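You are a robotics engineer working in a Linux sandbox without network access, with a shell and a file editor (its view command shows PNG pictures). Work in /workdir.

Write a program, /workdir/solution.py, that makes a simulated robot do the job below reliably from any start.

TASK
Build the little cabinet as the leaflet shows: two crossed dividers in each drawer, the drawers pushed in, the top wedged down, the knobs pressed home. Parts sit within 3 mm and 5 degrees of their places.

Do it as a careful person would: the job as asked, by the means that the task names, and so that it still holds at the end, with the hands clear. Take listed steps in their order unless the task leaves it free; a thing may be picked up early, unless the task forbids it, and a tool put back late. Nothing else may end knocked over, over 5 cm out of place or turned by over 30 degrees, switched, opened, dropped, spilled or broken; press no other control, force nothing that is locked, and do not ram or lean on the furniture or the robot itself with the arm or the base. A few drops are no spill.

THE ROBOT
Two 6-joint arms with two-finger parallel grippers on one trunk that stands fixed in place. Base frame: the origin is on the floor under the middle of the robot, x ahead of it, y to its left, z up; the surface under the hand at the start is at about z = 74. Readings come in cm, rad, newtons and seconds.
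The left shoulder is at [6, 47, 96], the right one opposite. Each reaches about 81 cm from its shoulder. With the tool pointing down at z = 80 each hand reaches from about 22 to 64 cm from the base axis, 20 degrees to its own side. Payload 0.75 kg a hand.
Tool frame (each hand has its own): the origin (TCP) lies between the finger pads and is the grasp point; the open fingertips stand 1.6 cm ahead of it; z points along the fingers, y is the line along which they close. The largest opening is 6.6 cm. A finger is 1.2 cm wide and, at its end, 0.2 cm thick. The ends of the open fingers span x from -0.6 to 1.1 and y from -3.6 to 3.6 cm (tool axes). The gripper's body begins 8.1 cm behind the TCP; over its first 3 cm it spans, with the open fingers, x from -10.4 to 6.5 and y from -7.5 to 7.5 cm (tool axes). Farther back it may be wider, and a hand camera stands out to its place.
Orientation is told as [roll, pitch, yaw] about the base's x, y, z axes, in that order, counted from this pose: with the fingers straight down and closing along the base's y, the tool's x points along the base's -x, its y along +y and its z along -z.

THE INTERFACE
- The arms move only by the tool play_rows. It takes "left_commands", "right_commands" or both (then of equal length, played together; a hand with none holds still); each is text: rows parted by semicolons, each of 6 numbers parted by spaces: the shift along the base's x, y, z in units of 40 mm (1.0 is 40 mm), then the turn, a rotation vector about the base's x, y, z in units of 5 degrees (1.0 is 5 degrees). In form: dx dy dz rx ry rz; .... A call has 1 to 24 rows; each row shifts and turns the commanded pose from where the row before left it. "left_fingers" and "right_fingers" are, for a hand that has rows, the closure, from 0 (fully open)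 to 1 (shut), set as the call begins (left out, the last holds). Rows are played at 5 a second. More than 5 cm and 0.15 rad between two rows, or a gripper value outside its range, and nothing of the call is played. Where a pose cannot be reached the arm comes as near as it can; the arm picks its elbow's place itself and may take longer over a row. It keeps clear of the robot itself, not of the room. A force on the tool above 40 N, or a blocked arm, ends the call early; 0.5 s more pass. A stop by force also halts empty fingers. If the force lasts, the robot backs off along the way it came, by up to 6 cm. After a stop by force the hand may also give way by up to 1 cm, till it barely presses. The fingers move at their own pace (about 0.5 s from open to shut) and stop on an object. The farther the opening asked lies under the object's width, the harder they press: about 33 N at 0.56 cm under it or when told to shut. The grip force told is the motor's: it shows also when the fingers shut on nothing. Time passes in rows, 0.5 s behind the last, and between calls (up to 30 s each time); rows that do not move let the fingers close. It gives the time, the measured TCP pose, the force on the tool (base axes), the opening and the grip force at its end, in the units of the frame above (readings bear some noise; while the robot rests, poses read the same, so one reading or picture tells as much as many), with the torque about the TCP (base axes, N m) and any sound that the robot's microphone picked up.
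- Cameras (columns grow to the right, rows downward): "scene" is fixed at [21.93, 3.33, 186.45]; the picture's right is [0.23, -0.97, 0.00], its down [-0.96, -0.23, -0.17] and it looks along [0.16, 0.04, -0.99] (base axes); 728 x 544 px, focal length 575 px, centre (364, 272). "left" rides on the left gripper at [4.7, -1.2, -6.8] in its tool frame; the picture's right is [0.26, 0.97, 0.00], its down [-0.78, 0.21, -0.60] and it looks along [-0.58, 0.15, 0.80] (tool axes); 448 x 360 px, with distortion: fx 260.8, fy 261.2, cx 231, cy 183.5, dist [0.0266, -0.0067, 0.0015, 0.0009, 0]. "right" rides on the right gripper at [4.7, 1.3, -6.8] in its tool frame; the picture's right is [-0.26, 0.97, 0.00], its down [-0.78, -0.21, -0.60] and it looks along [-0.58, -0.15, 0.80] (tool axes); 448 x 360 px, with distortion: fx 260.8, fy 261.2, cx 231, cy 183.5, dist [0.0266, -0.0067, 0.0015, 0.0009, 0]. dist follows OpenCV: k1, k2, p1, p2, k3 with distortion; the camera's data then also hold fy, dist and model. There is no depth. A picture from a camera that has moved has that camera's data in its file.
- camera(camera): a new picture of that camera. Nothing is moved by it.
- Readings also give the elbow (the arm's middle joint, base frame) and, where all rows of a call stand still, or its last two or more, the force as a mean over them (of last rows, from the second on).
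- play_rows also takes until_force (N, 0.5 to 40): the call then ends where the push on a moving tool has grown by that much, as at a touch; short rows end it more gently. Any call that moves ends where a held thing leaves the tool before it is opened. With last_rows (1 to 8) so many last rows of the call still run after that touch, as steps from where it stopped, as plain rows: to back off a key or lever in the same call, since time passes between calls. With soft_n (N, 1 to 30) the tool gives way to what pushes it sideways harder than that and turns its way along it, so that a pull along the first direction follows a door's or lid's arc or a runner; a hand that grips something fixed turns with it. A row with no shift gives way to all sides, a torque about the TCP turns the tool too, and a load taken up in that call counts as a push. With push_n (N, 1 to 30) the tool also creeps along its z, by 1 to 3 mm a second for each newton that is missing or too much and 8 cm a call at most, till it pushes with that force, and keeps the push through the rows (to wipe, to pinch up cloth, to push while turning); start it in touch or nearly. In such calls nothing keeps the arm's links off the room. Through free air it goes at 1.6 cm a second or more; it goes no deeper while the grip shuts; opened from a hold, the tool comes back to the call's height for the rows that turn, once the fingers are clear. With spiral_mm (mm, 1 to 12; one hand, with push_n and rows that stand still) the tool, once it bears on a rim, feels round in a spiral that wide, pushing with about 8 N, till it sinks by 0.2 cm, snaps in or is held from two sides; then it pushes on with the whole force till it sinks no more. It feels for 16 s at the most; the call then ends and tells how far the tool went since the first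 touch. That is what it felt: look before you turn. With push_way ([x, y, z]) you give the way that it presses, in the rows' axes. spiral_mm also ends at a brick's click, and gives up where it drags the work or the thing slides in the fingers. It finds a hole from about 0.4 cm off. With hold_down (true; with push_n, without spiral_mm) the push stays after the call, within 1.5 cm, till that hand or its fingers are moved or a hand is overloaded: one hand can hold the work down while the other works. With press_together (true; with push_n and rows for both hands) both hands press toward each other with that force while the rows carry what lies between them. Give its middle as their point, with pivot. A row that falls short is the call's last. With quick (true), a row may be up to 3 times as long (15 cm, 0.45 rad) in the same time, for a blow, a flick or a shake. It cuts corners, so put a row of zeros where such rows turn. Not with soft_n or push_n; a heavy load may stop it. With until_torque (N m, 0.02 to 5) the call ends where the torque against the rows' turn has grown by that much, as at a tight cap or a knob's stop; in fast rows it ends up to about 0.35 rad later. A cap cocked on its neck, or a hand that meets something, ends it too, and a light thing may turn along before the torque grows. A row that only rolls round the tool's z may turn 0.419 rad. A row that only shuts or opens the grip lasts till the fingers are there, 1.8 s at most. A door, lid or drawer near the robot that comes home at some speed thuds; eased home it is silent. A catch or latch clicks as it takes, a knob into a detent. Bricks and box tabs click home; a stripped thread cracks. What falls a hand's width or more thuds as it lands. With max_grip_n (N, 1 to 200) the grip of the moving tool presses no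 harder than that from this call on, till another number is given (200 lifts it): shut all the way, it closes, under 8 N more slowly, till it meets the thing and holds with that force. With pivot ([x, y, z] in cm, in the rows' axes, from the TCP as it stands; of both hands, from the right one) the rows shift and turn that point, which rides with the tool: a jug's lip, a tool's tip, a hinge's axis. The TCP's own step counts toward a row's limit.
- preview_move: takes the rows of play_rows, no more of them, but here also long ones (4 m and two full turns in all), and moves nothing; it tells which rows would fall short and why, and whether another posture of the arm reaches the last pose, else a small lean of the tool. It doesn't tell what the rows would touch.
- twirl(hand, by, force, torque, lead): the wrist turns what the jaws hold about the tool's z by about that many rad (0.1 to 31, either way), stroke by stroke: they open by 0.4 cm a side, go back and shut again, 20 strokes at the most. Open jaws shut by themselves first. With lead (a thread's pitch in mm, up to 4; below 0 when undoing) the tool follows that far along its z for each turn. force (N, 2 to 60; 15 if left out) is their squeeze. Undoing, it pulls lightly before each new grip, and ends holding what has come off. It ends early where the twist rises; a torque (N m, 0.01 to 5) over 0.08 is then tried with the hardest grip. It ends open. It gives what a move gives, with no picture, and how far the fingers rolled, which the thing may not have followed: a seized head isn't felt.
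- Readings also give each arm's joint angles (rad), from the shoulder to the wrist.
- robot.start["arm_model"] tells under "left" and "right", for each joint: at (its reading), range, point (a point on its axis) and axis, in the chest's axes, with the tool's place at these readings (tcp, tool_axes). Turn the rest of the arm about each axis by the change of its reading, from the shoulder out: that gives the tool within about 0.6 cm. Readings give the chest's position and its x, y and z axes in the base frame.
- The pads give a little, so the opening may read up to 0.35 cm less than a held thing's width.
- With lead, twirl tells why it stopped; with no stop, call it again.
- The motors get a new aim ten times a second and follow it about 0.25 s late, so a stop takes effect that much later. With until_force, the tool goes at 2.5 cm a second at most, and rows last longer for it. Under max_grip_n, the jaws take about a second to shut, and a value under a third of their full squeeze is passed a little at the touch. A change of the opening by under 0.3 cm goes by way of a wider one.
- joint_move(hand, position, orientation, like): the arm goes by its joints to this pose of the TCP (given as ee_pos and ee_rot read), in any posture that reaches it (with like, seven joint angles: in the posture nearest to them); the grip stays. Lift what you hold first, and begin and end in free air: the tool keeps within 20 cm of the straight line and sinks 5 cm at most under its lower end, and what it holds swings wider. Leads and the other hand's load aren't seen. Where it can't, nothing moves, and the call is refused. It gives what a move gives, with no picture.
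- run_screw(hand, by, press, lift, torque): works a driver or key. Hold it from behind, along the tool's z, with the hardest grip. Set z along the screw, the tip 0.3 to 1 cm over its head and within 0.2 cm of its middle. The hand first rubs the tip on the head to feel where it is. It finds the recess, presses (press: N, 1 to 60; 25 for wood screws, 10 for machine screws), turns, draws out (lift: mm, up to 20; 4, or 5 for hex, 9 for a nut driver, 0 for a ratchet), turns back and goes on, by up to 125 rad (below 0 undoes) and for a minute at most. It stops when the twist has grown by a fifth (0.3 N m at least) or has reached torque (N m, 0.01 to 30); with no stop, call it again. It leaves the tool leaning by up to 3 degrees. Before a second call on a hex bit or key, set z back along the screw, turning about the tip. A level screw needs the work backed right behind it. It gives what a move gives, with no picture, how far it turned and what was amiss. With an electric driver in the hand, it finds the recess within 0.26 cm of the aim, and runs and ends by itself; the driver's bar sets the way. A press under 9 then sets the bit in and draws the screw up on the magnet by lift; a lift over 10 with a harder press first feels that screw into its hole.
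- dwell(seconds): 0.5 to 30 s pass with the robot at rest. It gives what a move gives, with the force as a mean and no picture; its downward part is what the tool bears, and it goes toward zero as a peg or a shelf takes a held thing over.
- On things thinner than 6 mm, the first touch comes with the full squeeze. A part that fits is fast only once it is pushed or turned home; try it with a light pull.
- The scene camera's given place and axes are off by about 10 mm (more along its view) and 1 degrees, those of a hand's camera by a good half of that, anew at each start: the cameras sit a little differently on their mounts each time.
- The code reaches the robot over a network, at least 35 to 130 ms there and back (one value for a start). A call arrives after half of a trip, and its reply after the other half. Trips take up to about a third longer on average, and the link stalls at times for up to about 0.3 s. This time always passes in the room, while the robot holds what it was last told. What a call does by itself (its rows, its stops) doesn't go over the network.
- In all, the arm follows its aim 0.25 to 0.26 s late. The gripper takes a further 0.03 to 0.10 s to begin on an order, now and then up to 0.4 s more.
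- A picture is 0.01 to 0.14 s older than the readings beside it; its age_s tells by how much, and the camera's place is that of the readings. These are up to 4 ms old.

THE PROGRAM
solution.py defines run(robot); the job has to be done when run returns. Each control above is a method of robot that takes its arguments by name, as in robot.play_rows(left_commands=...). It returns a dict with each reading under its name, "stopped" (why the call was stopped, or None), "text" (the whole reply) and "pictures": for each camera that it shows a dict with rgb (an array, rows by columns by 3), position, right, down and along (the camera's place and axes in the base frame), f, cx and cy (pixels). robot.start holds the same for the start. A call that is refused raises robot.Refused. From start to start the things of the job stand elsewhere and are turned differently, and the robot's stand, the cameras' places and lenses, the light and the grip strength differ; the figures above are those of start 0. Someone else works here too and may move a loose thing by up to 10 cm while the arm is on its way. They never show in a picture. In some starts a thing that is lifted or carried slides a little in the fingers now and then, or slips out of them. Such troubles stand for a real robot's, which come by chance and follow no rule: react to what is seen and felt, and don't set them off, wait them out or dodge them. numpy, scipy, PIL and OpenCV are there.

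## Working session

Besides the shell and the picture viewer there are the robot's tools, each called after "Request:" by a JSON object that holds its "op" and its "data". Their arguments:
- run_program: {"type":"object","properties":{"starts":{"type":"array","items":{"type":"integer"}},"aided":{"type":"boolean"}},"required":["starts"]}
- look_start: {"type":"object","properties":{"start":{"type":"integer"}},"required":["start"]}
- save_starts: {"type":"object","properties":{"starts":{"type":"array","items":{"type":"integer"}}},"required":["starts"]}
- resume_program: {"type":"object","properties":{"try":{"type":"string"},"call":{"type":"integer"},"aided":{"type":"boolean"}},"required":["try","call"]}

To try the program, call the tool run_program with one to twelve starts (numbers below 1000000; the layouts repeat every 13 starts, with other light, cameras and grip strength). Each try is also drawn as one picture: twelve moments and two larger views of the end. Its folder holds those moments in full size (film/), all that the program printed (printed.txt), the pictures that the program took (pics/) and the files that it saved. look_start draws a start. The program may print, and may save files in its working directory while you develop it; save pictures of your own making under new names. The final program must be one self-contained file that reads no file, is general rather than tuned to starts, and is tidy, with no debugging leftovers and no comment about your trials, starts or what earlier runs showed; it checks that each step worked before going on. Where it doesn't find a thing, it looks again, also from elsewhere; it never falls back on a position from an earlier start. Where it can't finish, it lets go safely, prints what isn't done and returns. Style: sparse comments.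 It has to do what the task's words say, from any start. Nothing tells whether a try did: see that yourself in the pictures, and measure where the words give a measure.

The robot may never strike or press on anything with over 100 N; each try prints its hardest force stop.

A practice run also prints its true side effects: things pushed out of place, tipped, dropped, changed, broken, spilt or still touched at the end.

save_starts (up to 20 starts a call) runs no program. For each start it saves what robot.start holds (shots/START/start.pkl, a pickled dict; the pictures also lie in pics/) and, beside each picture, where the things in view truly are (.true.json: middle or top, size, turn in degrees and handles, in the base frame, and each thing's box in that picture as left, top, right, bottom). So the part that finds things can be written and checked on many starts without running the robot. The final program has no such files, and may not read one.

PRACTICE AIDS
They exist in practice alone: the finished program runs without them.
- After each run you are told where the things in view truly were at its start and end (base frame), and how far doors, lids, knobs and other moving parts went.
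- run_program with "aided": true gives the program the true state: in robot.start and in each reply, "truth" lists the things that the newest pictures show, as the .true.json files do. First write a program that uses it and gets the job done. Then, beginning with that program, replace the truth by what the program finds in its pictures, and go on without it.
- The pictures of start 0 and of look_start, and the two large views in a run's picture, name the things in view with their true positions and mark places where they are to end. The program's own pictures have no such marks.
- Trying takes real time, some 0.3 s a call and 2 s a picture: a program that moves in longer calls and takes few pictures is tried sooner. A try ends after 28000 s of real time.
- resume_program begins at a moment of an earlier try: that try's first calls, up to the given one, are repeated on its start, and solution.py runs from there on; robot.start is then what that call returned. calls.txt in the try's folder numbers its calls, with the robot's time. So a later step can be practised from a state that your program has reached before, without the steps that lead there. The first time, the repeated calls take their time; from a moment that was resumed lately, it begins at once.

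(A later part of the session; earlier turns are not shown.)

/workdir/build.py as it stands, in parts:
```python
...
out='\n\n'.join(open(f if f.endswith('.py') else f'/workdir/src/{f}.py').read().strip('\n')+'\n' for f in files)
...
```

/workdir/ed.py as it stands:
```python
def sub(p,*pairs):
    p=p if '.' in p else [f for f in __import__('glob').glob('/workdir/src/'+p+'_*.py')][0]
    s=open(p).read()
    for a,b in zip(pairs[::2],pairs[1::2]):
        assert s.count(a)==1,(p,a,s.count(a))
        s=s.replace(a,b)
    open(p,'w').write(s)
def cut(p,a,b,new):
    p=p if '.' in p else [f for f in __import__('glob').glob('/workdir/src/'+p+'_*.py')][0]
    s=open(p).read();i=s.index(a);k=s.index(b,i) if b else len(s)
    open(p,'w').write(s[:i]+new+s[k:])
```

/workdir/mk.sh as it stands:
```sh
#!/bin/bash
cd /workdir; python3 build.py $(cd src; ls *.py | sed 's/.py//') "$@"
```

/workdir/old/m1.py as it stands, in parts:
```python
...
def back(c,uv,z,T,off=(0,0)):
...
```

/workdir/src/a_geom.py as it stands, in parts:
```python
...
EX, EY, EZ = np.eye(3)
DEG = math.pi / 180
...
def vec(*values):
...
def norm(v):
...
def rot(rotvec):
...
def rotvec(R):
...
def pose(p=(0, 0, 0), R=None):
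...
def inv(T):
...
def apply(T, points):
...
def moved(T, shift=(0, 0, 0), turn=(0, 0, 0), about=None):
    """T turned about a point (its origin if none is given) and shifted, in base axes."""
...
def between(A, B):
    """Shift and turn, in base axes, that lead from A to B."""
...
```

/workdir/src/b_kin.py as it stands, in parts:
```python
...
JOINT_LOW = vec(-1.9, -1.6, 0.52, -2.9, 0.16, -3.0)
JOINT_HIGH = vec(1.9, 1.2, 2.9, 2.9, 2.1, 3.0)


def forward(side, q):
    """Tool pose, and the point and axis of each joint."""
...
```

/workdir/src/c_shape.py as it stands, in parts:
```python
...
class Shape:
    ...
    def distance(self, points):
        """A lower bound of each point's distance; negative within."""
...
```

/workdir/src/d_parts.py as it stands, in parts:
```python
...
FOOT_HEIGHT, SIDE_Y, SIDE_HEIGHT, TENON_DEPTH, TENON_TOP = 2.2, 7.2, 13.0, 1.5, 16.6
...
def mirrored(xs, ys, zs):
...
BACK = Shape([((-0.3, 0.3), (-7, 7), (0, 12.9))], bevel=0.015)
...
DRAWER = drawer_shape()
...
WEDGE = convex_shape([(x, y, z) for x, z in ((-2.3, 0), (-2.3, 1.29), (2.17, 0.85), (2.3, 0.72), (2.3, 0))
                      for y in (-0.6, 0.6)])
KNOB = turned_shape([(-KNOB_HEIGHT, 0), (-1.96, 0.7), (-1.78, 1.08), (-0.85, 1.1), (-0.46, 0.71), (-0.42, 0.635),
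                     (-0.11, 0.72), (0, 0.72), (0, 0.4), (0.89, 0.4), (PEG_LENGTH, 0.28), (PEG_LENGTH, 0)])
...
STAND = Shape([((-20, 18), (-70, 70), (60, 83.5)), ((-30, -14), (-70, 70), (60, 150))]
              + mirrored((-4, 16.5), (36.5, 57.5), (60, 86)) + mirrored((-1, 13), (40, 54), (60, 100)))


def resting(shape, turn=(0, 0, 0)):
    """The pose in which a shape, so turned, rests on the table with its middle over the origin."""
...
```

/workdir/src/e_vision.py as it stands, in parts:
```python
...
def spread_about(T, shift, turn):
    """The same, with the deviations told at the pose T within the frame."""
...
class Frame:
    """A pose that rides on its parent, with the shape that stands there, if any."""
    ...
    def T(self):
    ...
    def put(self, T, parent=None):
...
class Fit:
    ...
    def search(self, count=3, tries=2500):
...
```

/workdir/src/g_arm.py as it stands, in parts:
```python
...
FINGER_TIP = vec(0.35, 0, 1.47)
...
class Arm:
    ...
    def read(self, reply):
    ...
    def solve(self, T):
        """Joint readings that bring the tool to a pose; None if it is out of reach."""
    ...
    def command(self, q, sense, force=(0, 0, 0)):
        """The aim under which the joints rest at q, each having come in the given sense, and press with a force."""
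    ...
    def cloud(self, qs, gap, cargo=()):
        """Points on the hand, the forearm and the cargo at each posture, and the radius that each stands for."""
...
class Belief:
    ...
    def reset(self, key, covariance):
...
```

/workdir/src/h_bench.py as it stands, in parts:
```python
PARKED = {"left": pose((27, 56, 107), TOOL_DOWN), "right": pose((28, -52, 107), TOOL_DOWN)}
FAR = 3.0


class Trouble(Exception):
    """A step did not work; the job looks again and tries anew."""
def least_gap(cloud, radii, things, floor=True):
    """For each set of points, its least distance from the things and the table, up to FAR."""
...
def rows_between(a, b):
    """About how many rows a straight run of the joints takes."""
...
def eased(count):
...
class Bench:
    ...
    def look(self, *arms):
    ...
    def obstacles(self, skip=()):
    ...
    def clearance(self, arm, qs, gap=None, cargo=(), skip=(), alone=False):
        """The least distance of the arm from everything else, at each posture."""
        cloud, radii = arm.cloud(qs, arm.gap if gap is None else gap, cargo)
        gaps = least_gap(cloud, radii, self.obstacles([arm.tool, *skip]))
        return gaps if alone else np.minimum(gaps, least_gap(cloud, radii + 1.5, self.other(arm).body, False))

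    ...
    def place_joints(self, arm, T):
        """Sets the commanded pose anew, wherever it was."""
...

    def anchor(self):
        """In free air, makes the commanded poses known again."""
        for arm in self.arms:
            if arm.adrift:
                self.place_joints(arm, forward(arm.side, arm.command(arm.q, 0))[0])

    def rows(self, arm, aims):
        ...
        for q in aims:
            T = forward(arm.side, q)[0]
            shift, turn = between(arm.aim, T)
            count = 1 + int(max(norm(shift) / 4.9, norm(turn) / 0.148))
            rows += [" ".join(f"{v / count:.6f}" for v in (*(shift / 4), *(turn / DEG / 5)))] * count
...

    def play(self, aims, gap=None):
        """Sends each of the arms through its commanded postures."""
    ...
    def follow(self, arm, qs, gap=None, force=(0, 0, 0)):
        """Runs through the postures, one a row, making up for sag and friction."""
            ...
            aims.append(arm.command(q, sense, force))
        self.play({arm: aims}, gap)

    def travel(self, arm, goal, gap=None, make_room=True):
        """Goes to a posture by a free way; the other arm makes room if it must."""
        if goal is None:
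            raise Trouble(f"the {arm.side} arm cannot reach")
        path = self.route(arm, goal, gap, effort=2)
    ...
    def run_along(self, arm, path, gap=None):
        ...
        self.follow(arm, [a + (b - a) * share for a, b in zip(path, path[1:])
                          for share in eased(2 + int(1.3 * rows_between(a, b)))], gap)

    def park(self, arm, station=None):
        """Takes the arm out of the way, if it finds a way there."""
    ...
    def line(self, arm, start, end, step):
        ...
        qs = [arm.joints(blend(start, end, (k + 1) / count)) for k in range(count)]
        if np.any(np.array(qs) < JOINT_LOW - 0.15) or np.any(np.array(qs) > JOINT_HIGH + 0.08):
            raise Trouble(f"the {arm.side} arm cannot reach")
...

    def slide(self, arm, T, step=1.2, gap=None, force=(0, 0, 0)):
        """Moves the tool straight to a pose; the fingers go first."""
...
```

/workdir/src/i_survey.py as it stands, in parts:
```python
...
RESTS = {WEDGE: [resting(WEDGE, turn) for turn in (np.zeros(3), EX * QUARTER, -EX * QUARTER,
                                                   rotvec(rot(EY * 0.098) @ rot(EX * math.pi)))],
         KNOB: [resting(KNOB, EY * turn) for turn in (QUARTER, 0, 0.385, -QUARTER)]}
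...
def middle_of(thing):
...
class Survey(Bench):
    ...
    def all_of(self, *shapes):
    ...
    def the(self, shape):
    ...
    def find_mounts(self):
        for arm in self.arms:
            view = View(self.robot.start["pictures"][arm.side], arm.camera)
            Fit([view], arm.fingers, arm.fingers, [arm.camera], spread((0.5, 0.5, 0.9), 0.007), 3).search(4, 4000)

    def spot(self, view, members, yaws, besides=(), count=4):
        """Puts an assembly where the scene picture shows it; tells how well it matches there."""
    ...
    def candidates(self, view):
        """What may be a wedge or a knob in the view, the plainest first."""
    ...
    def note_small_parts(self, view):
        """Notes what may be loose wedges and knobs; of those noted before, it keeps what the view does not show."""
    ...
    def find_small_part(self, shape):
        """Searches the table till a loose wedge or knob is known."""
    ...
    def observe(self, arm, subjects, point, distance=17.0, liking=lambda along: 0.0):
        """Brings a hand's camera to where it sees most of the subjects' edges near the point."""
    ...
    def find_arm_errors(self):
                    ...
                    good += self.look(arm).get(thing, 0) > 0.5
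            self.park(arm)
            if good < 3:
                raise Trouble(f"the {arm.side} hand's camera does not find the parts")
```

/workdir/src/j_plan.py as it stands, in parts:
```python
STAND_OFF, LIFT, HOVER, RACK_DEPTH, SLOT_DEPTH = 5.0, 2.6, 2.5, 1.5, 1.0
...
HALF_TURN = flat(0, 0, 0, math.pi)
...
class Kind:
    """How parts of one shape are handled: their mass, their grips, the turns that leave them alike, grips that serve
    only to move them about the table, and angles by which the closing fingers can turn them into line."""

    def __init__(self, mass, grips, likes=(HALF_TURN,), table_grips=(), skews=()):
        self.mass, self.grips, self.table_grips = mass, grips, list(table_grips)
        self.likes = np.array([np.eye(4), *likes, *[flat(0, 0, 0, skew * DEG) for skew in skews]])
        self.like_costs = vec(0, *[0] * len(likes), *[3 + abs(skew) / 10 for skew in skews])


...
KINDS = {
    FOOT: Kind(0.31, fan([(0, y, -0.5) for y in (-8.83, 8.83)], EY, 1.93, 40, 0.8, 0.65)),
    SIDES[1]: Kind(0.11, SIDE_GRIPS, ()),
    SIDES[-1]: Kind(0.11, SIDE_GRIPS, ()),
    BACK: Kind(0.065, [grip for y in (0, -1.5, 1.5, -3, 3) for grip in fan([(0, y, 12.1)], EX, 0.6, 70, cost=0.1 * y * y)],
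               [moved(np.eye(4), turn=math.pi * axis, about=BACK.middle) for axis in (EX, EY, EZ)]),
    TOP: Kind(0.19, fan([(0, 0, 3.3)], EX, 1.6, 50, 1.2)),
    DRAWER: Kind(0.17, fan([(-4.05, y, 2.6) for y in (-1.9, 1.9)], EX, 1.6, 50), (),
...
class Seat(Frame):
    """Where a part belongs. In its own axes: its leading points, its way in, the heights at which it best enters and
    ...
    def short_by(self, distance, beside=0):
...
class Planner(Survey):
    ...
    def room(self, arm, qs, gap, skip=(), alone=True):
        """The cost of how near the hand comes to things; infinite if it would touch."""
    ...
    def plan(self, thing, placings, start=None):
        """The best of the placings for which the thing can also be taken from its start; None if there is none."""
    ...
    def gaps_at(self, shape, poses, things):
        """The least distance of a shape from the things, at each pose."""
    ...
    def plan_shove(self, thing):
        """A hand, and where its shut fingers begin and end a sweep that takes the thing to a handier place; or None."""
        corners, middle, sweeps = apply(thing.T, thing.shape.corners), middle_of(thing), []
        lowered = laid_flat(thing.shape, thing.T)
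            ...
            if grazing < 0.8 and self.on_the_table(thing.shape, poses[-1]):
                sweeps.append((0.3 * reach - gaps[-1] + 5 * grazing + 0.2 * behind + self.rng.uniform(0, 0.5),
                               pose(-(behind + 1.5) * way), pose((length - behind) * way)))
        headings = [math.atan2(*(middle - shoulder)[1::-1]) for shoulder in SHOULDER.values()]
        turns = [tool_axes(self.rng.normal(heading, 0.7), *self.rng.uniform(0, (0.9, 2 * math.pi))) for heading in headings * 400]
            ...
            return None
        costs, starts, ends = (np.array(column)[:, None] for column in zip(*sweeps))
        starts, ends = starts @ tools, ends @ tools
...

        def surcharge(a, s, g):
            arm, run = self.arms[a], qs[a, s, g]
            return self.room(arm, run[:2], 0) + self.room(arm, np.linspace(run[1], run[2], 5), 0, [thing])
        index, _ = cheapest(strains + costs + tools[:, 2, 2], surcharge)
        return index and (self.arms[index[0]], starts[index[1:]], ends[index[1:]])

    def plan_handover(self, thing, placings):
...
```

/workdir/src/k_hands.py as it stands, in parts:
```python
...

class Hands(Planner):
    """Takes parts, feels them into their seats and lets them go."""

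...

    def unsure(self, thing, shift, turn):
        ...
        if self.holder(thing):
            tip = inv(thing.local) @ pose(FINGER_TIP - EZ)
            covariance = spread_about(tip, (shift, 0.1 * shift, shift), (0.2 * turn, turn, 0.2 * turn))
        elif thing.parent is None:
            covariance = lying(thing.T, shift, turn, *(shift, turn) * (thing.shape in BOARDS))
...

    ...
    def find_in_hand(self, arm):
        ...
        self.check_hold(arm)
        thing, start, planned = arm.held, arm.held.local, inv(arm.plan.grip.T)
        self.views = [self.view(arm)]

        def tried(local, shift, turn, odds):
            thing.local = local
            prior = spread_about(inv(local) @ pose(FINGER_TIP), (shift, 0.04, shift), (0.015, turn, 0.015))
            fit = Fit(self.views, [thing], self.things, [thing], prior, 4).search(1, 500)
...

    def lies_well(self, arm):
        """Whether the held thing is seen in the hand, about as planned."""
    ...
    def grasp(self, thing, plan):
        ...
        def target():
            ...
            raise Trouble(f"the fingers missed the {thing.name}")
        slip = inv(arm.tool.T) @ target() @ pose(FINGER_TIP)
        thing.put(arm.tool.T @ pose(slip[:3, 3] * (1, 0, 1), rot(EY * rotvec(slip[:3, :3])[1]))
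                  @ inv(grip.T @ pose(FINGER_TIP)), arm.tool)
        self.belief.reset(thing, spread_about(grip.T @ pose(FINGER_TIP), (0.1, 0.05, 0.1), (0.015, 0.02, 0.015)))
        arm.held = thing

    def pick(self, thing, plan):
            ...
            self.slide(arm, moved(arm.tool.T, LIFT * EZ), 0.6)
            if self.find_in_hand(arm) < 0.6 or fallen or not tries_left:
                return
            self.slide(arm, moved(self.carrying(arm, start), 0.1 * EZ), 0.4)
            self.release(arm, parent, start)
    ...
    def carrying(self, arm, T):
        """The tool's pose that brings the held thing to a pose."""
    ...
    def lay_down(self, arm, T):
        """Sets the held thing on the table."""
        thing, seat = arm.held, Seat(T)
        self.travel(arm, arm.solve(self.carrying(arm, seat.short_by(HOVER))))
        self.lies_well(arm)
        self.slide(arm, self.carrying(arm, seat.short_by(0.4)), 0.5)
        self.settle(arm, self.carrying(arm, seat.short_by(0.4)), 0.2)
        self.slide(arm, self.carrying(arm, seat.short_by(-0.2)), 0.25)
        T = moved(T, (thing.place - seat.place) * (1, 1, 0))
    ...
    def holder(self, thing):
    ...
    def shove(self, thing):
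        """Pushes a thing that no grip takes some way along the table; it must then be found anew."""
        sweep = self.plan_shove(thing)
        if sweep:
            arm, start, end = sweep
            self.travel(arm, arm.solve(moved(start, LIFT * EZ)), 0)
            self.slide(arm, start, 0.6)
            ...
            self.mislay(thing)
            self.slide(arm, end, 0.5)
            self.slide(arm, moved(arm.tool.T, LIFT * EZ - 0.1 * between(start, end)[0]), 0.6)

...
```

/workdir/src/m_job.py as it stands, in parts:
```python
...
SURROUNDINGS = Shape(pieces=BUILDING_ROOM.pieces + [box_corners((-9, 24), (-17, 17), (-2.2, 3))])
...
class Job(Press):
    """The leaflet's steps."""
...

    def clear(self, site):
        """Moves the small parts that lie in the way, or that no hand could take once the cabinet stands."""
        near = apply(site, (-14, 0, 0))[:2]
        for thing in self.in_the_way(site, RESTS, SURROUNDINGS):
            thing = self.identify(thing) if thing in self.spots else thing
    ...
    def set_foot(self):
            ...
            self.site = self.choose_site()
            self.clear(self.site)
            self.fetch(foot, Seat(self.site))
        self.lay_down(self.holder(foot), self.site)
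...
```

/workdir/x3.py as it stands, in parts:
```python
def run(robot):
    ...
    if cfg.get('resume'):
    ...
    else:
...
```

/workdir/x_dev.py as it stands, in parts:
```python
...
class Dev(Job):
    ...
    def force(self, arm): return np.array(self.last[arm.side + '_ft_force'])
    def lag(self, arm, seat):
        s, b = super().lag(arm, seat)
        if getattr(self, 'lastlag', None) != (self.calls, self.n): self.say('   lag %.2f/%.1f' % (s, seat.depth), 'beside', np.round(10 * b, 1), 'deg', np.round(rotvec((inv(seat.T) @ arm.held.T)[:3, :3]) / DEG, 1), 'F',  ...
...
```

View /workdir/v/a.png

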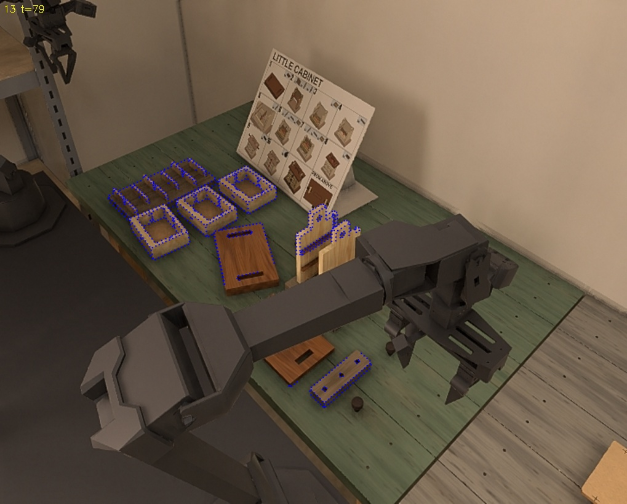

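```bash
cd /workdir; cat > e90.py <<'E'
from ed import *
sub('b', '''JOINT_HIGH = vec(1.9, 1.2, 2.9, 2.9, 2.1, 3.0)
''', '''JOINT_HIGH = vec(1.9, 1.2, 2.9, 2.9, 2.1, 3.0)
JOINT_ENDS = vec(-3.0, -1.8, 0.3, -3.04, -1.8, -3.04), vec(3.0, 1.215, 3.05, 3.04, 2.19, 3.04)
''')
sub('h', '''FAR = 3.0
''', '''FAR, WRIST_RADIUS = 3.0, 5.5
''', '''        gaps = least_gap(cloud, radii, self.obstacles([arm.tool, *skip]))
''', '''        gaps = np.minimum(least_gap(cloud, radii, self.obstacles([arm.tool, *skip])),
                          STAND.distance(cloud[:, -1] + 2 * EX) - WRIST_RADIUS)
''', '''        for arm in self.arms:
            arm.read(reply)
''', '''        for arm in self.arms:
            arm.read(reply)
            arm.adrift |= f"{arm.side} hand out of reach" in reply["text"]
''', '''            T = forward(arm.side, q)[0]
            shift, turn = between(arm.aim, T)
''', '''            T = forward(arm.side, np.clip(q, *JOINT_ENDS))[0]
            shift, turn = between(arm.aim, T)
''', '''    def anchor(self):
        """In free air, makes the commanded poses known again."""
        for arm in self.arms:
            if arm.adrift:
                self.place_joints(arm, forward(arm.side, arm.command(arm.q, 0))[0])
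''', '''    def anchor(self, arm, q):
        """In free air, makes the commanded pose known again."""
        if arm.adrift:
            self.place_joints(arm, forward(arm.side, np.clip(arm.command(q, 0), *JOINT_ENDS))[0])
''', '''        self.play({arm: aims}, gap)

''', '''        self.play({arm: aims}, gap)
        if arm.adrift and rows_between(arm.q, qs[-1]) > 0.6:
            arm.aim = forward(arm.side, arm.command(arm.q, 0, force))[0]
            raise Trouble(f"the {arm.side} arm falls short")

''', '''                          for share in eased(2 + int(1.3 * rows_between(a, b)))], gap)
''', '''                          for share in eased(2 + int(1.3 * rows_between(a, b)))], gap)
        self.anchor(arm, path[-1])
''')
sub('k', '''                self.park(arm)
        self.anchor()
''', '''                self.park(arm)
            self.anchor(arm, arm.q)
''')
E
python3 e90.py; grep -n "anchor\|adrift" src/*.py | cut -c1-140; sed -n 1,60p src/i_survey.py; grep -n "def spread" -A14 src/a_geom.py; grep -n "def moved" -A8 src/a_geom.py; cat runs/045_start31/log.txt | grep -v ' look ' | awk '/===== wedge-1/,/===== knob0/' | cut -c1-170 | head -24
```

```text
src/g_arm.py:26:        self.aim, self.bias, self.adrift = np.eye(4), np.zeros(6), False
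src/h_bench.py:86:            arm.adrift |= f"{arm.side} hand out of reach" in reply["text"]
src/h_bench.py:207:                arm.aim, arm.bias, arm.adrift = forward(arm.side, arm.q)[0], np.zeros(6), True
src/h_bench.py:214:        arm.aim, arm.bias, arm.adrift = T, np.zeros(6), False
src/h_bench.py:216:    def anchor(self, arm, q):
src/h_bench.py:218:        if arm.adrift:
src/h_bench.py:249:        if arm.adrift and rows_between(arm.q, qs[-1]) > 0.6:
src/h_bench.py:269:        self.anchor(arm, path[-1])
src/k_hands.py:467:            if arm.adrift or not arm.held:
src/k_hands.py:469:            self.anchor(arm, arm.q)
src/l_press.py:91:        if any(arm.adrift for arm in self.arms):
NAMES = {FOOT: "foot", TOP: "top", DRAWER: "drawer", SIDES[1]: "left side", SIDES[-1]: "right side", BACK: "back",
         LONG_DIVIDER: "long divider", SHORT_DIVIDER: "short divider", WEDGE: "wedge", KNOB: "knob",
         PANEL_RACK: "panel rack", DIVIDER_RACK: "divider rack", KNOB_BLOCK: "block"}
QUARTER = math.pi / 2
STATIONS = [{side: forward(side, vec(swing * sign, lean, bend, 0, 1.6, 0))[0] for side, (swing, lean, bend) in (
    (outer, (0.18, 0.3, 1.0)), (inner, (-1.15, 0.6, 0.65))) for sign in [np.sign(SHOULDER[side][1])]}
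    for outer, inner in itertools.permutations(SHOULDER)] + [PARKED]
# The ways in which the small parts lie, the usual one first.
RESTS = {WEDGE: [resting(WEDGE, turn) for turn in (np.zeros(3), EX * QUARTER, -EX * QUARTER,
                                                   rotvec(rot(EY * 0.098) @ rot(EX * math.pi)))],
         KNOB: [resting(KNOB, EY * turn) for turn in (QUARTER, 0, 0.385, -QUARTER)]}


def part(shape, local=None, parent=None):
    return Frame(resting(shape) if local is None else local, parent, shape, NAMES[shape])


def panel_rack():
    rack = part(PANEL_RACK)
    return [rack, part(SIDES[1], pose((0, 6, 2.2)), rack), part(SIDES[-1], pose((0, -1.02, 2.2)), rack),
            part(BACK, moved(flat(0, -6.02, 0.55, -QUARTER), turn=0.037 * EX), rack)]


def divider_rack():
    rack = part(DIVIDER_RACK)
    return [rack] + [part(shape, slot, rack) for slot, shape in SLOTS]


def toppled(thing):
    return thing.T[2, :3] @ RESTS[thing.shape][0][2, :3] < 0.9


def middle_of(thing):
    return apply(thing.T, thing.shape.middle)


class Survey(Bench):
    """Finds the parts and learns the errors of the cameras and the arms."""

    def all_of(self, *shapes):
        return [thing for thing in self.things if thing.shape in shapes]

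    def the(self, shape):
        return self.all_of(shape)[0]

    def find_mounts(self):
        for arm in self.arms:
            view = View(self.robot.start["pictures"][arm.side], arm.camera)
            Fit([view], arm.fingers, arm.fingers, [arm.camera], spread((0.5, 0.5, 0.9), 0.007), 3).search(4, 4000)

    def spot(self, view, members, yaws, besides=(), count=4):
        """Puts an assembly where the scene picture shows it; tells how well it matches there."""
        root, results = members[0], []
        root.local = rest = resting(root.shape)
        known = [thing for thing in self.things if thing not in members] + list(besides)
        for T in flat_places(view, members, np.array(yaws) * DEG, count, known):
            root.local = T @ rest
            fit = Fit([view], members, members + known, [root], lying(root.T, 0.6, 0.06), 3).refine((4, 3, 2))
            results.append((fit.score, fit.overall(), root.local))
        _, match, root.local = max(results, key=lambda result: result[0])
92:def moved(T, shift=(0, 0, 0), turn=(0, 0, 0), about=None):
93-    """T turned about a point (its origin if none is given) and shifted, in base axes."""
94-    R = rot(turn)
95-    c = T[:3, 3] if about is None else np.asarray(about, float)
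96-    return pose(c + R @ (T[:3, 3] - c) + shift, R @ T[:3, :3])
97-
98-
99-def backed(T, distance):
100-    return T @ pose(-distance * EZ)
  930 c596  ===== wedge-1
  930 c597  HANDY wedge [63.18 -4.3  74.65] [-0. -0.  1.]
  930 c597  GRASP wedge right cost 10.63 lean 35 short 0.0 tip [-1.5   0.    0.53] z [ 0.57  0.   -0.82] x [-0.82  0.   -0.57]
  943 c603    closed gap 1.11 grip 23.2 off mm [ 1.02 -0.    1.2 ]
  945 c605     in hand SLID mm [-0.23 -0.01 -0.43] deg [-0.02 28.74  0.01] gap 1.11 wedge 
  952 c609  GRASP wedge right cost 10.63 lean 35 short 0.0 tip [-1.5   0.    0.53] z [ 0.57  0.   -0.82] x [-0.82  0.   -0.57]
  953 c611  RECOVER False the wedge has been moved [0.02, 4.01]
  968 c619  HANDY wedge [64.3  -3.98 74.64] [-0.  0.  1.]
  968 c619  HANDY done False
  968 c619  SHOVE wedge [64.3  -3.98 74.64]
  968 c619  RECOVER True no grip brings the wedge to its place [0.02, 6.6]
 1003 c631  HANDY wedge [64.29 -4.23 74.65] [-0.  0.  1.]
 1003 c631  HANDY done False
 1003 c631  SHOVE wedge [64.29 -4.23 74.65]
 1003 c631  RECOVER False no grip brings the wedge to its place [6.57, 6.6]
 1034 c640  HANDY wedge [64.31 -4.22 74.65] [-0.  0.  1.]
 1034 c640  HANDY done False
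 1034 c640  SHOVE wedge [64.31 -4.22 74.65]
 1034 c640  RECOVER True no grip brings the wedge to its place [6.57, 6.6]
 1065 c649  HANDY wedge [64.26 -4.22 74.65] [-0.  0.  1.]
 1065 c649  HANDY done False
 1065 c649  SHOVE wedge [64.26 -4.22 74.65]
 1065 c649  RECOVER False no grip brings the wedge to its place [6.57, 6.6]
 1096 c658  HANDY wedge [64.27 -4.23 74.65] [-0.  0.  1.]
```

```bash
cd /workdir; cat > e91.py <<'E'
from ed import *
sub('h', '''FAR, WRIST_RADIUS = 3.0, 5.5
''', '''FAR = 3.0
''', '''        gaps = np.minimum(least_gap(cloud, radii, self.obstacles([arm.tool, *skip])),
                          STAND.distance(cloud[:, -1] + 2 * EX) - WRIST_RADIUS)
''', '''        over_ledge = np.hypot(*np.maximum(cloud[:, -1, ::2] - LEDGE, 0).T) - WRIST_RADIUS
        gaps = np.minimum(least_gap(cloud, radii, self.obstacles([arm.tool, *skip])), over_ledge)
''', '''np.any(np.array(qs) > JOINT_HIGH + 0.08)''', '''np.any(np.array(qs) > np.minimum(JOINT_HIGH, JOINT_ENDS[1] - 0.04) + 0.08)''')
sub('d', '''mirrored((-1, 13), (40, 54), (60, 100)))
''', '''mirrored((-1, 13), (40, 54), (60, 100)))
# The x and z of the stand's front edge, from which the robot keeps its wrists.
LEDGE, WRIST_RADIUS = vec(12.5, 82.6), 6.4
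''')
E
python3 e91.py; awk '/===== back/,/RECOVER/' runs/045_start61/log.txt | cut -c1-150 | head -32; sed -n '/^class Fit/,/^def [a-z]/p' src/e_vision.py | head -150
```

```text
  225 c113  ===== back
  225 c114   look 38S 0.1s 
  225 c114  GRASP back right cost 2.30 lean 40 short 2.1 tip [ 0.    0.64 11.33] z [ 0.    0.64 -0.77] x [-0.    0.77  0.64]
  239 c118   look 39R 0.1s 
  243 c120    closed gap 0.51 grip 32.7 off mm [-0.59 -0.   -0.66]
  244 c122   look 40R 0.1s back 0.88(0.7)
  244 c122     in hand mm [-0.53 -0.06 -0.84] deg [-0.09 -0.27 -0.06] gap 0.51 back 
  259 c126   look 41R 0.1s right_si 0.27(0.2) back 0.82(0.9)
  259 c126     in hand mm [-0.79 -1.21 -0.55] deg [ 2.86 -0.37  1.96] gap 0.51 back 
  261 c128   look 42R 0.1s 
  265 c130   look 43L 0.1s back 0.61(1.7)
  268 c132     lag 13.16/13.0 beside [0.3 3.  0. ] deg [ 0.7 -0.3  0.2] F [5.1 3.4 4.6] 
  268 c134   look 44LR 0.5s back 0.67(0.7)
  268 c134     lag 13.19/13.0 beside [1.2 2.9 0. ] deg [ 0.8 -0.6  0.3] F [5.1 3.4 4.6] 
  273 c138     lag 13.04/13.0 beside [ 0.5 -0.   0. ] deg [ 0.7 -0.2  0. ] F [4.3 3.5 4. ] 
  273 c140   look 45LR 0.6s back 0.69(5.3)
  273 c140     lag 13.16/13.0 beside [ 0.7 -4.3  0. ] deg [-1.6 -0.1 -0. ] F [4.3 3.5 4. ] 
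  278 c145     lag 12.59/13.0 beside [ 0.4 -0.6  0. ] deg [ 0.5 -0.3  0.1] F [2.9 3.1 3.5] 
  278 c147   look 46LR 0.6s right_si 0.69(10.9) back 0.64(12.5)
  278 c147     lag 13.19/13.0 beside [  0.9 -10.3   0. ] deg [-4.6 -0.2 -0.1] F [2.9 3.1 3.5] 
  285 c152     lag 12.75/13.0 beside [ 1.2 -0.4  0. ] deg [ 0.4 -0.4 -0.1] F [1.4 1.  3.7] 
  285 c154   look 47LR 0.7s back 0.62(9.8)
  285 c154     lag 13.20/13.0 beside [ 0.3 -9.   0. ] deg [-3.7  0.  -0.6] F [1.4 1.  3.7] 
  290 c158     lag 13.09/13.0 beside [2.1 0.2 0. ] deg [ 0.6 -0.7  0.1] F [ 0.3 -0.1  2.6] 
  290 c160   look 48LR 0.5s right_si 0.73(8.6) back 0.59(1.7)
  290 c160     lag 13.09/13.0 beside [ 3.8 -0.5  0. ] deg [ 0.3 -1.4  0.4] F [ 0.3 -0.1  2.6] 
  296 c165     lag 13.21/13.0 beside [0.5 1.7 0. ] deg [ 0.8 -0.2 -0.4] F [2.8 2.1 7.6] 
  296 c167   look 49LR 0.7s back 0.67(2.4)
  296 c167     lag 13.16/13.0 beside [0.3 0.1 0. ] deg [-0.1 -0.1 -0.5] F [2.8 2.1 7.6] 
  300 c170     lag 12.81/13.0 beside [-0.4 -0.9  0. ] deg [ 0.5 -0.4 -0. ] F [0.  1.1 4.4] 
  300 c172   look 50LR 0.8s foot 0.73(0.4) right_si 0.75(8.4) back 0.73(9.2)
  300 c172     lag 13.16/13.0 beside [ 2.6 -7.5  0. ] deg [-3.1 -1.6 -0.7] F [0.  1.1 4.4] 
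class Fit:
    """Moves the free frames, within their joint prior, till the shown things' edges match the views."""

    def __init__(self, views, shown, things, free, prior, step=5.0):
        self.views, self.shown, self.things, self.step = views, list(shown), list(things), step
        self.free, self.prior = list(free), prior
        self.origin = self.state()
        self.weight = np.linalg.inv(self.prior)
        self.covariance, self.support, self.score = self.prior, {}, 0.0

    def outlines(self, step):
        found = [Outline(view, self.shown, self.things, self.free, step) for view in self.views]
        return [o for o in found if len(o.pixels)]

    def pull(self):
        return np.concatenate([frame.twist_to(local) for frame, local in zip(self.free, self.origin)])

    def state(self):
        return [frame.local for frame in self.free]

    def restore(self, state=None):
        for frame, local in zip(self.free, state or self.origin):
            frame.local = local

    def step_by(self, twist):
        for k, frame in enumerate(self.free):
            frame.nudge(twist[6 * k:6 * k + 6])

    def refine(self, reaches=(5, 3, 2)):
        for reach in reaches:
            outlines = self.outlines(self.step)
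            if not outlines:
                self.support, self.score = {}, 0.0
                return self
            found = [o.view.crossings(o.pixels, o.along, reach) for o in outlines]
            offsets, strength = (np.concatenate(part) for part in zip(*found))
            trust = np.clip((strength - 1.5) / 9, 0, 1) * (0.3 + 0.7 * strength / (strength[:, :1] + 1e-6))
            J = np.concatenate([o.across for o in outlines])
            pull, twist, rows = self.pull(), np.zeros(J.shape[1]), np.arange(len(J))
            for scale in np.geomspace(0.7 * reach, max(0.5, 0.2 * reach), 6):
                weights = trust / (1 + ((offsets - (J @ twist)[:, None]) / scale) ** 2) ** 2
                pick = weights.argmax(1)
                w = 0.5 * weights[rows, pick]
                H = J.T @ (J * w[:, None]) + self.weight
                twist = np.linalg.solve(H, J.T @ (w * offsets[rows, pick]) + self.weight @ pull)
            self.step_by(twist)
        self.covariance = np.linalg.inv(H)
        hit = (np.clip((strength - 1.5) / 5, 0, 1) * np.exp(-0.5 * ((offsets - (J @ twist)[:, None]) / 0.7) ** 2)).max(1)
        owner = np.concatenate([o.owner for o in outlines])
        self.support = {t: (float(hit[owner == k].mean()), int(np.sum(owner == k)))
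                        for k, t in enumerate(self.shown) if np.any(owner == k)}
        pull = self.pull()
        self.score = float(np.sum(hit - 0.25) - 0.5 * pull @ self.weight @ pull)
        return self

    def doubt(self):
        """By how many pixels the edges of the least certain thing may be off."""
        worst = 0.0
        for o in self.outlines(2 * self.step):
            variance = np.sum((o.across @ self.prior) * o.across, 1)
            worst = max(worst, np.max(np.bincount(o.owner, variance) / np.maximum(np.bincount(o.owner), 1)))
        return math.sqrt(worst)

    def guesses(self, count, tries):
        """Twists, drawn from the prior and bred, under which many edges match."""
        outlines = self.outlines(1.7 * self.step)
        if not outlines:
            return []
        J = np.concatenate([o.across for o in outlines])
        root = np.linalg.cholesky(self.prior)
        seen = J @ root
        doubt = math.sqrt(np.mean(np.sum(seen ** 2, 1)))
        gains, axes = np.linalg.eigh(seen.T @ seen / len(J))
        gains = np.sqrt(np.maximum(gains, 1e-12))
        rng = np.random.default_rng(0)
        flock = rng.normal(size=(tries, len(root))) * (gains > 0.3) * 1.3
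        for blur in [b for b in (6, 4) if b < doubt] + [2, 1]:
            for _ in range(2):
                merit = sum(o.merit(flock @ (root @ axes).T, blur) for o in outlines) - 0.3 * np.sum(flock ** 2, 1)
                leaders, order = [], np.argsort(-merit)
                while len(order) and len(leaders) < 24:
                    leaders.append(flock[order[0]])
                    order = order[np.linalg.norm((flock[order] - leaders[-1]) * gains, axis=1) > blur + 0.5]
                noise = np.minimum(0.5 * blur / gains, 0.5) * (gains > 0.3)
                flock = np.concatenate([leaders, np.repeat(leaders, 40, 0) + rng.normal(
                    size=(40 * len(leaders), len(root))) * noise])
        return [root @ axes @ leader for leader in leaders[:count]]

    def search(self, count=3, tries=2500):
        start, results = self.state(), []
        for twist in [np.zeros(len(self.prior))] + self.guesses(count, tries):
            self.restore(start)
            self.step_by(twist)
            self.refine((4, 2))
            results.append((self.score, self.state()))
        self.restore(max(results, key=lambda result: result[0])[1])
        return self.refine((3, 2))

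    def matches(self):
        """For each thing that shows well enough, the share of its edges that were found; for one on the table, together
        with all that it bears."""
        found = {}
        for thing in self.things:
            members = [entry for other, entry in self.support.items() if other is thing or other.root is thing]
            total = sum(count for _, count in members)
            if total >= (25 if thing.parent is None and thing.shape.radius > 5 else 8):
                found[thing] = sum(share * count for share, count in members) / total
        return found

    def overall(self, least=12):
        total = sum(count for _, count in self.support.values())
        return sum(share * count for share, count in self.support.values()) / total if total >= least else 0.0
```

```bash
cd /workdir; cat > e92.py <<'E'
from ed import *
sub('j', '''    only to move them about the table, and angles by which the closing fingers can turn them into line."""

    def __init__(self, mass, grips, likes=(HALF_TURN,), table_grips=(), skews=()):
        self.mass, self.grips, self.table_grips = mass, grips, list(table_grips)
''', '''    only to move them about the table, angles by which the closing fingers can turn them into line, and how far they
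    may rock between the pads."""

    def __init__(self, mass, grips, likes=(HALF_TURN,), table_grips=(), skews=(), play=0.015):
        self.mass, self.grips, self.table_grips, self.play = mass, grips, list(table_grips), play
''', '''for axis in (EX, EY, EZ)]),
''', '''for axis in (EX, EY, EZ)], play=0.005),
''')
sub('k', '''class Hands(Planner):
''', '''def between_pads(local, grip):
    """A thing's pose in the hand, keeping of its departure from the grip only the sliding and turning along the pads."""
    slip = local @ grip.T @ pose(FINGER_TIP)
    return pose(slip[:3, 3] * (1, 0, 1), rot(EY * rotvec(slip[:3, :3])[1])) @ inv(grip.T @ pose(FINGER_TIP))


class Hands(Planner):
''', '''            tip = inv(thing.local) @ pose(FINGER_TIP - EZ)
            covariance = spread_about(tip, (shift, 0.1 * shift, shift), (0.2 * turn, turn, 0.2 * turn))
''', '''            tip, rocking = inv(thing.local) @ pose(FINGER_TIP - EZ), 13 * turn * KINDS[thing.shape].play
            covariance = spread_about(tip, (shift, 0.1 * shift, shift), (rocking, turn, rocking))
''', '''        thing, start, planned = arm.held, arm.held.local, inv(arm.plan.grip.T)
        self.views = [self.view(arm)]
''', '''        thing, planned, play = arm.held, inv(arm.plan.grip.T), KINDS[arm.held.shape].play
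        start = between_pads(thing.local, arm.plan.grip) if thing.shape is BACK else thing.local
        self.views = [self.view(arm)]
''', '''(shift, 0.04, shift), (0.015, turn, 0.015))''', '''(shift, 0.04, shift), (play, turn, play))''',
'''        slip = inv(arm.tool.T) @ target() @ pose(FINGER_TIP)
        thing.put(arm.tool.T @ pose(slip[:3, 3] * (1, 0, 1), rot(EY * rotvec(slip[:3, :3])[1]))
                  @ inv(grip.T @ pose(FINGER_TIP)), arm.tool)
        self.belief.reset(thing, spread_about(grip.T @ pose(FINGER_TIP), (0.1, 0.05, 0.1), (0.015, 0.02, 0.015)))
''', '''        play = KINDS[thing.shape].play
        thing.put(arm.tool.T @ between_pads(inv(arm.tool.T) @ thing.T @ plan.like, grip), arm.tool)
        self.belief.reset(thing, spread_about(grip.T @ pose(FINGER_TIP), (0.1, 0.05, 0.1), (play, 0.02, play)))
''')
E
python3 e92.py; ./mk.sh x_dev.py x3.py; cat > t87.py <<'E'
exec(open('dev.py').read())
import glob,re
for d in sorted(glob.glob('runs/045_*'))+sorted(glob.glob('runs/044_*')):
    L=open(d+'/log.txt').read().split('\n'); out=[]
    for i,l in enumerate(L):
        if 'in hand' in l and l.strip().endswith('back') and len(out)<2:
            n=int(re.search(r'look (\d+)',L[i-1])[1]); old=re.search(r'deg (\[.*?\])',l)[1]
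            j=load_state(f'{d}/k{n:03d}.pkl'); j.__class__=Job
            b=j.the(BACK); arm=j.holder(b); v=j.views[0]; j.view=lambda arm: v
            j.belief.reset(b, spread_about(arm.plan.grip.T @ pose(FINGER_TIP), (0.1, 0.05, 0.1), (0.005, 0.02, 0.005)))
            Job.find_in_hand(j,arm); D=b.local@arm.plan.grip.T@pose(FINGER_TIP)
            out.append('%s -> %s y %.1f'%(old,rotvec(D[:3,:3])/DEG,10*D[1,3]))
    print(d[5:],*out)
E
OMP_NUM_THREADS=1 python3 t87.py
```

```text
3199 lines
045_start103 [ 0.1  -0.03  0.51] -> [ 0.09 -0.02  0.49] y -0.1 [1.27 0.11 1.32] -> [ 0.15  1.42 -0.01] y -0.2
045_start112 [ 0.06 -0.16  0.38] -> [ 0.01 -0.22  0.14] y -0.1 [ 0.05 -0.19 -0.4 ] -> [ 0.09 -0.09 -0.18] y -0.0
045_start31 [ 0.27  0.3  -0.03] -> [ 0.23  0.52 -0.01] y -0.0 [ 0.02 -0.19  0.55] -> [-0.   -1.23  0.25] y -0.2
045_start40 [0.21 0.03 0.23] -> [ 0.21 -0.08  0.18] y -0.0 [-0.13 -0.01 -0.19] -> [-0.09  0.08 -0.13] y -0.2
045_start42 [ 0.02 -0.16 -0.04] -> [ 0.03 -0.16 -0.03] y -0.1 [-0.09 -0.1  -0.19] -> [-0.03 -0.02 -0.02] y -0.1
045_start45 [-0.5  -0.22 -0.32] -> [-0.33 -0.06 -0.12] y 0.0 [-0.48 -0.25 -0.4 ] -> [-0.15 -0.18 -0.  ] y -0.0
045_start52 [ 0.27  0.13 -0.13] -> [ 0.26  0.27 -0.1 ] y 0.0 [-0.1   0.39 -0.44] -> [-0.11  0.79 -0.26] y -0.1
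045_start54 [-0.06 -0.24  0.19] -> [-0.06 -0.25  0.18] y -0.2 [-0.05  0.07 -0.06] -> [-0.06  0.14 -0.06] y -0.3
045_start56 [-0.1   0.39  0.35] -> [-0.11  0.25  0.26] y -0.1 [-0.09  0.45 -0.11] -> [-0.08  0.48 -0.09] y -0.2
045_start59 [ 0.17 -0.67 -0.02] -> [ 0.16 -0.77 -0.03] y -0.0 [ 0.1  -0.38 -0.22] -> [ 0.07 -0.08 -0.2 ] y -0.2
045_start61 [-0.09 -0.27 -0.06] -> [-0.09 -0.39 -0.06] y -0.0 [ 2.86 -0.37  1.96] -> [-0.02  0.33 -0.32] y -0.2
045_start62 [0.42 0.37 0.02] -> [ 0.43  0.16 -0.05] y 0.1 [-0.22  0.51 -0.2 ] -> [-0.25  0.64 -0.12] y -0.4
044_start103 [0.01 0.12 0.28] -> [ 0.02 -0.58  0.25] y -0.2 [0.1  0.02 0.13] -> [ 0.09 -0.12  0.08] y -0.3
044_start112 [-0.03  0.2   0.1 ] -> [-0.04  0.16  0.05] y -0.1 [-0.13  0.07 -0.46] -> [-0.05  0.18 -0.16] y -0.0
044_start31 [ 0.19 -0.08  0.18] -> [ 0.18 -0.2   0.09] y -0.1 [-0.07 -0.06 -0.19] -> [-0.06  0.16 -0.07] y -0.2
044_start33 [ 0.12 -0.9   0.1 ] -> [ 0.12 -1.    0.09] y 0.0 [ 2.43 -1.23  1.58] -> [-0.01 -0.44 -0.08] y 0.0
044_start35 [ 0.25 -0.05  0.31] -> [ 0.23 -0.22  0.25] y -0.1 [-0.02 -0.05 -0.28] -> [ 0.02  0.12 -0.2 ] y -0.2
044_start38 [-0.28  0.55  0.02] -> [-0.25  0.48  0.02] y 0.0 [-0.11  0.57 -0.05] -> [-0.1   0.56 -0.04] y -0.1
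044_start39 [-0.02  0.18  0.11] -> [-0.02  0.16  0.07] y -0.0 [-0.08  0.01 -0.13] -> [-0.07  0.   -0.1 ] y -0.1
044_start40 [-0.36 -0.05  0.37] -> [-0.33 -0.34  0.31] y 0.0 [-0.22  0.01 -0.16] -> [-0.16  0.14 -0.08] y -0.2
044_start41 [-0.39  0.57 -0.05] -> [-0.37  0.59 -0.02] y 0.1 [-0.06  0.49  0.06] -> [-0.05  0.4   0.06] y -0.0
044_start42 [0.26 0.58 0.18] -> [0.27 0.34 0.09] y -0.6 [-0.18  0.72 -0.05] -> [-0.1   0.64 -0.03] y -0.7
044_start45
044_start47 [ 0.52 -0.2  -0.01] -> [ 0.5  -0.27 -0.03] y 0.0 [ 0.13  0.05 -0.21] -> [ 0.12  0.22 -0.2 ] y -0.1
```

```bash
cd /workdir; cat > e93.py <<'E'
from ed import *
sub('k', '''            if self.find_in_hand(arm) < 0.6 or fallen or not tries_left:
                return
''', '''            if self.find_in_hand(arm) < 0.6 or fallen or not tries_left or (plan.interim and thing.shape in RESTS):
                return
            self.allow_turning_back(arm, start)
''', '''    def lag(self, arm, seat):
''', '''    def allow_turning_back(self, arm, T):
        """Where the hand cannot make up for how a small part has turned in the fingers, the table is to turn it back."""
        q = arm.solve(self.carrying(arm, T))
        if arm.held.shape in RESTS and (q is None or self.clearance(arm, [q], alone=True)[0] < -0.1):
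            arm.held.local = inv(arm.plan.grip.T)

    def lag(self, arm, seat):
''', '''        thing, seat = arm.held, Seat(T)
        self.travel(arm, arm.solve(self.carrying(arm, seat.short_by(HOVER))))
        self.lies_well(arm)
''', '''        thing, seat = arm.held, Seat(T)
        self.allow_turning_back(arm, T)
        self.travel(arm, arm.solve(self.carrying(arm, seat.short_by(HOVER))))
        self.lies_well(arm)
        self.allow_turning_back(arm, T)
''', '''            arm, start, end = sweep
''', '''            arm, start, end, press = sweep
''', '''            self.slide(arm, end, 0.5)
            self.slide(arm, moved(arm.tool.T, LIFT * EZ - 0.1''', '''            self.follow(arm, [arm.q] * 2 + self.line(arm, arm.tool.T, end, 0.5), force=-press * EZ)
            self.slide(arm, moved(arm.tool.T, LIFT * EZ - 0.1''', '''        """Pushes a thing that no grip takes some way along the table; it must then be found anew."""
''', '''        """Slides a thing that no grip takes some way along the table; it must then be found anew."""
''')
sub('j', '''        """A hand, and where its shut fingers begin and end a sweep that takes the thing to a handier place; or None."""
''', '''        """A hand, where its shut fingers begin and end a sweep that takes the thing to a handier place, and the force
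        with which they bear on it if they drag it from above; or None."""
''', '''                sweeps.append((0.3 * reach - gaps[-1] + 5 * grazing + 0.2 * behind + self.rng.uniform(0, 0.5),
                               pose(-(behind + 1.5) * way), pose((length - behind) * way)))
''', '''                cost = 0.3 * reach - gaps[-1] + 5 * grazing + self.rng.uniform(0, 0.5)
                sweeps.append((cost + 0.2 * behind, pose(-(behind + 1.5) * way), pose((length - behind) * way), 0.0))
                if thing.shape is WEDGE:
                    sweeps.append((cost + 4, pose(0.8 * EZ), pose(0.8 * EZ + length * way), 2.5))
''', '''        costs, starts, ends = (np''', '''        costs, starts, ends, presses = (np''',
'''            return self.room(arm, run[:2], 0) + self.room(arm, np.linspace(run[1], run[2], 5), 0, [thing])
''', '''            return (self.room(arm, run[:1 if presses[s, 0] else 2], 0)
                    + self.room(arm, np.linspace(run[1], run[2], 5), 0, [thing]))
''', '''ends[index[1:]])
''', '''ends[index[1:]], presses[index[1], 0])
''')
sub('m', '''    def clear(self, site):
        """Moves the small parts that lie in the way, or that no hand could take once the cabinet stands."""
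        near = apply(site, (-14, 0, 0))[:2]
''', '''    def search_about(self, site):
        """Looks from above for small parts about the site, which the boards may hide from the scene camera."""
        for arm, y in zip(self.arms, (7, -7)):
            if self.observe(arm, [], apply(site, (11, y, -FOOT_HEIGHT)), 30, lambda along: -6 * along[2]):
                self.look(arm)
                known = [middle_of(spot) for spot in self.spots]
                self.spots += [spot for spot in self.candidates(self.views[0])[:4]
                               if self.gaps_at(spot.shape, [spot.T], [Frame(site, None, SURROUNDINGS)])[0] < 0.2
                               and all(norm(middle_of(spot) - place) > 3 for place in known)]

    def clear(self, site):
        """Moves the small parts that lie in the way, or that no hand could take once the cabinet stands."""
        near = apply(site, (-14, 0, 0))[:2]
''', '''            self.clear(self.site)
''', '''            self.search_about(self.site)
            self.clear(self.site)
''')
E
python3 e93.py; ./mk.sh x_dev.py x3.py; cat > t88.py <<'E'
exec(open('dev.py').read())
import glob,re
L=open('runs/045_start31/log.txt').read().split('\n')
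i=[k for k,l in enumerate(L) if 'SHOVE' in l][1]
n=int(re.search(r'look (\d+)',[l for l in L[:i] if ' look ' in l][-1])[1])
j=load_state(f'runs/045_start31/k{n:03d}.pkl'); j.__class__=Job
w=[t for t in j.all_of(WEDGE) if t.parent is None][0]; print(middle_of(w))
for k in range(3):
    t=time.time(); r=j.plan_shove(w); print(r and (r[0].side,apply(r[1],FINGER_TIP),apply(r[2],FINGER_TIP),r[1][:3,2],r[3]),time.time()-t)
j=load_state('runs/045_start56/k310.pkl'); j.__class__=Job
print([(t.name,middle_of(t)) for t in j.spots+j.things if t.shape in (*RESTS,DRAWER)], [(f.shape.low,f.shape.high) for f in j.fixtures], j.lost)
def ra(arm,path,gap=None):
    qs=[a + (b - a) * share for a, b in zip(path, path[1:]) for share in eased(2 + int(1.3 * rows_between(a, b)))]
    for k,q in enumerate(qs): T,p,_=forward(arm.side,q); print(arm.side,k,T[:3,3],'wrist',p[3],'elbow',p[2])
    raise SystemExit
j.run_along=ra; j.note_small_parts(j.views[0]); print([(t.name,middle_of(t)) for t in j.spots]); j.find_small_part(KNOB)
E
OMP_NUM_THREADS=1 python3 t88.py
```

```text
3223 lines
[64.29 -4.23 74.65]
None 2.673485517501831
None 2.21340274810791
None 2.006925106048584
[('wedge', array([56.25,  4.  , 74.64])), ('drawer', array([41.9 ,  8.65, 87.3 ])), ('drawer', array([43.2 ,  8.39, 82.61])), ('drawer', array([43.22,  8.36, 78.01])), ('wedge', array([45.05, 15.6 , 91.03])), ('knob', array([37.89,  9.39, 78.3 ])), ('knob', array([37.96,  9.41, 82.8 ]))] [(array([-30., -70.,  60.]), array([ 18.,  70., 150.])), (array([65.25,  3.75, 74.  ]), array([ 99.  ,  63.25, 104.  ]))] {}
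[('wedge', array([56.25,  4.  , 74.64])), ('knob', array([26.5 , 66.75, 75.5 ]))]
left 0 [ 28.52  56.03 106.97] wrist [ 28.04  55.04 126.92] elbow [ -0.13  44.77 125.88]
left 1 [ 28.93  56.59 105.79] wrist [ 28.47  55.59 125.74] elbow [  0.45  44.88 126.  ]
left 2 [ 29.4   57.35 104.16] wrist [ 28.97  56.35 124.11] elbow [  1.24  45.06 126.15]
left 3 [ 29.82  58.25 102.15] wrist [ 29.41  57.25 122.1 ] elbow [  2.2   45.34 126.3 ]
left 4 [30.09 59.23 99.84] wrist [ 29.72  58.23 119.79] elbow [  3.28  45.71 126.44]
left 5 [30.15 60.22 97.33] wrist [ 29.8   59.23 117.28] elbow [  4.42  46.19 126.53]
left 6 [29.96 61.15 94.72] wrist [ 29.64  60.18 114.68] elbow [  5.58  46.77 126.58]
left 7 [29.51 61.97 92.13] wrist [ 29.22  61.01 112.09] elbow [  6.72  47.44 126.57]
left 8 [28.85 62.62 89.65] wrist [ 28.57  61.69 109.61] elbow [  7.8   48.17 126.51]
left 9 [28.04 63.09 87.38] wrist [ 27.77  62.19 107.33] elbow [  8.77  48.94 126.4 ]
left 10 [27.15 63.38 85.38] wrist [ 26.89  62.52 105.34] elbow [  9.62  49.69 126.25]
left 11 [26.27 63.53 83.71] wrist [ 26.01  62.7  103.67] elbow [ 10.33  50.39 126.09]
left 12 [25.5  63.57 82.41] wrist [ 25.24  62.76 102.37] elbow [ 10.87  50.99 125.93]
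left 13 [24.91 63.56 81.5 ] wrist [ 24.65  62.77 101.46] elbow [ 11.26  51.45 125.8 ]
left 14 [24.57 63.53 81.  ] wrist [ 24.3   62.75 100.96] elbow [ 11.46  51.7  125.72]
```

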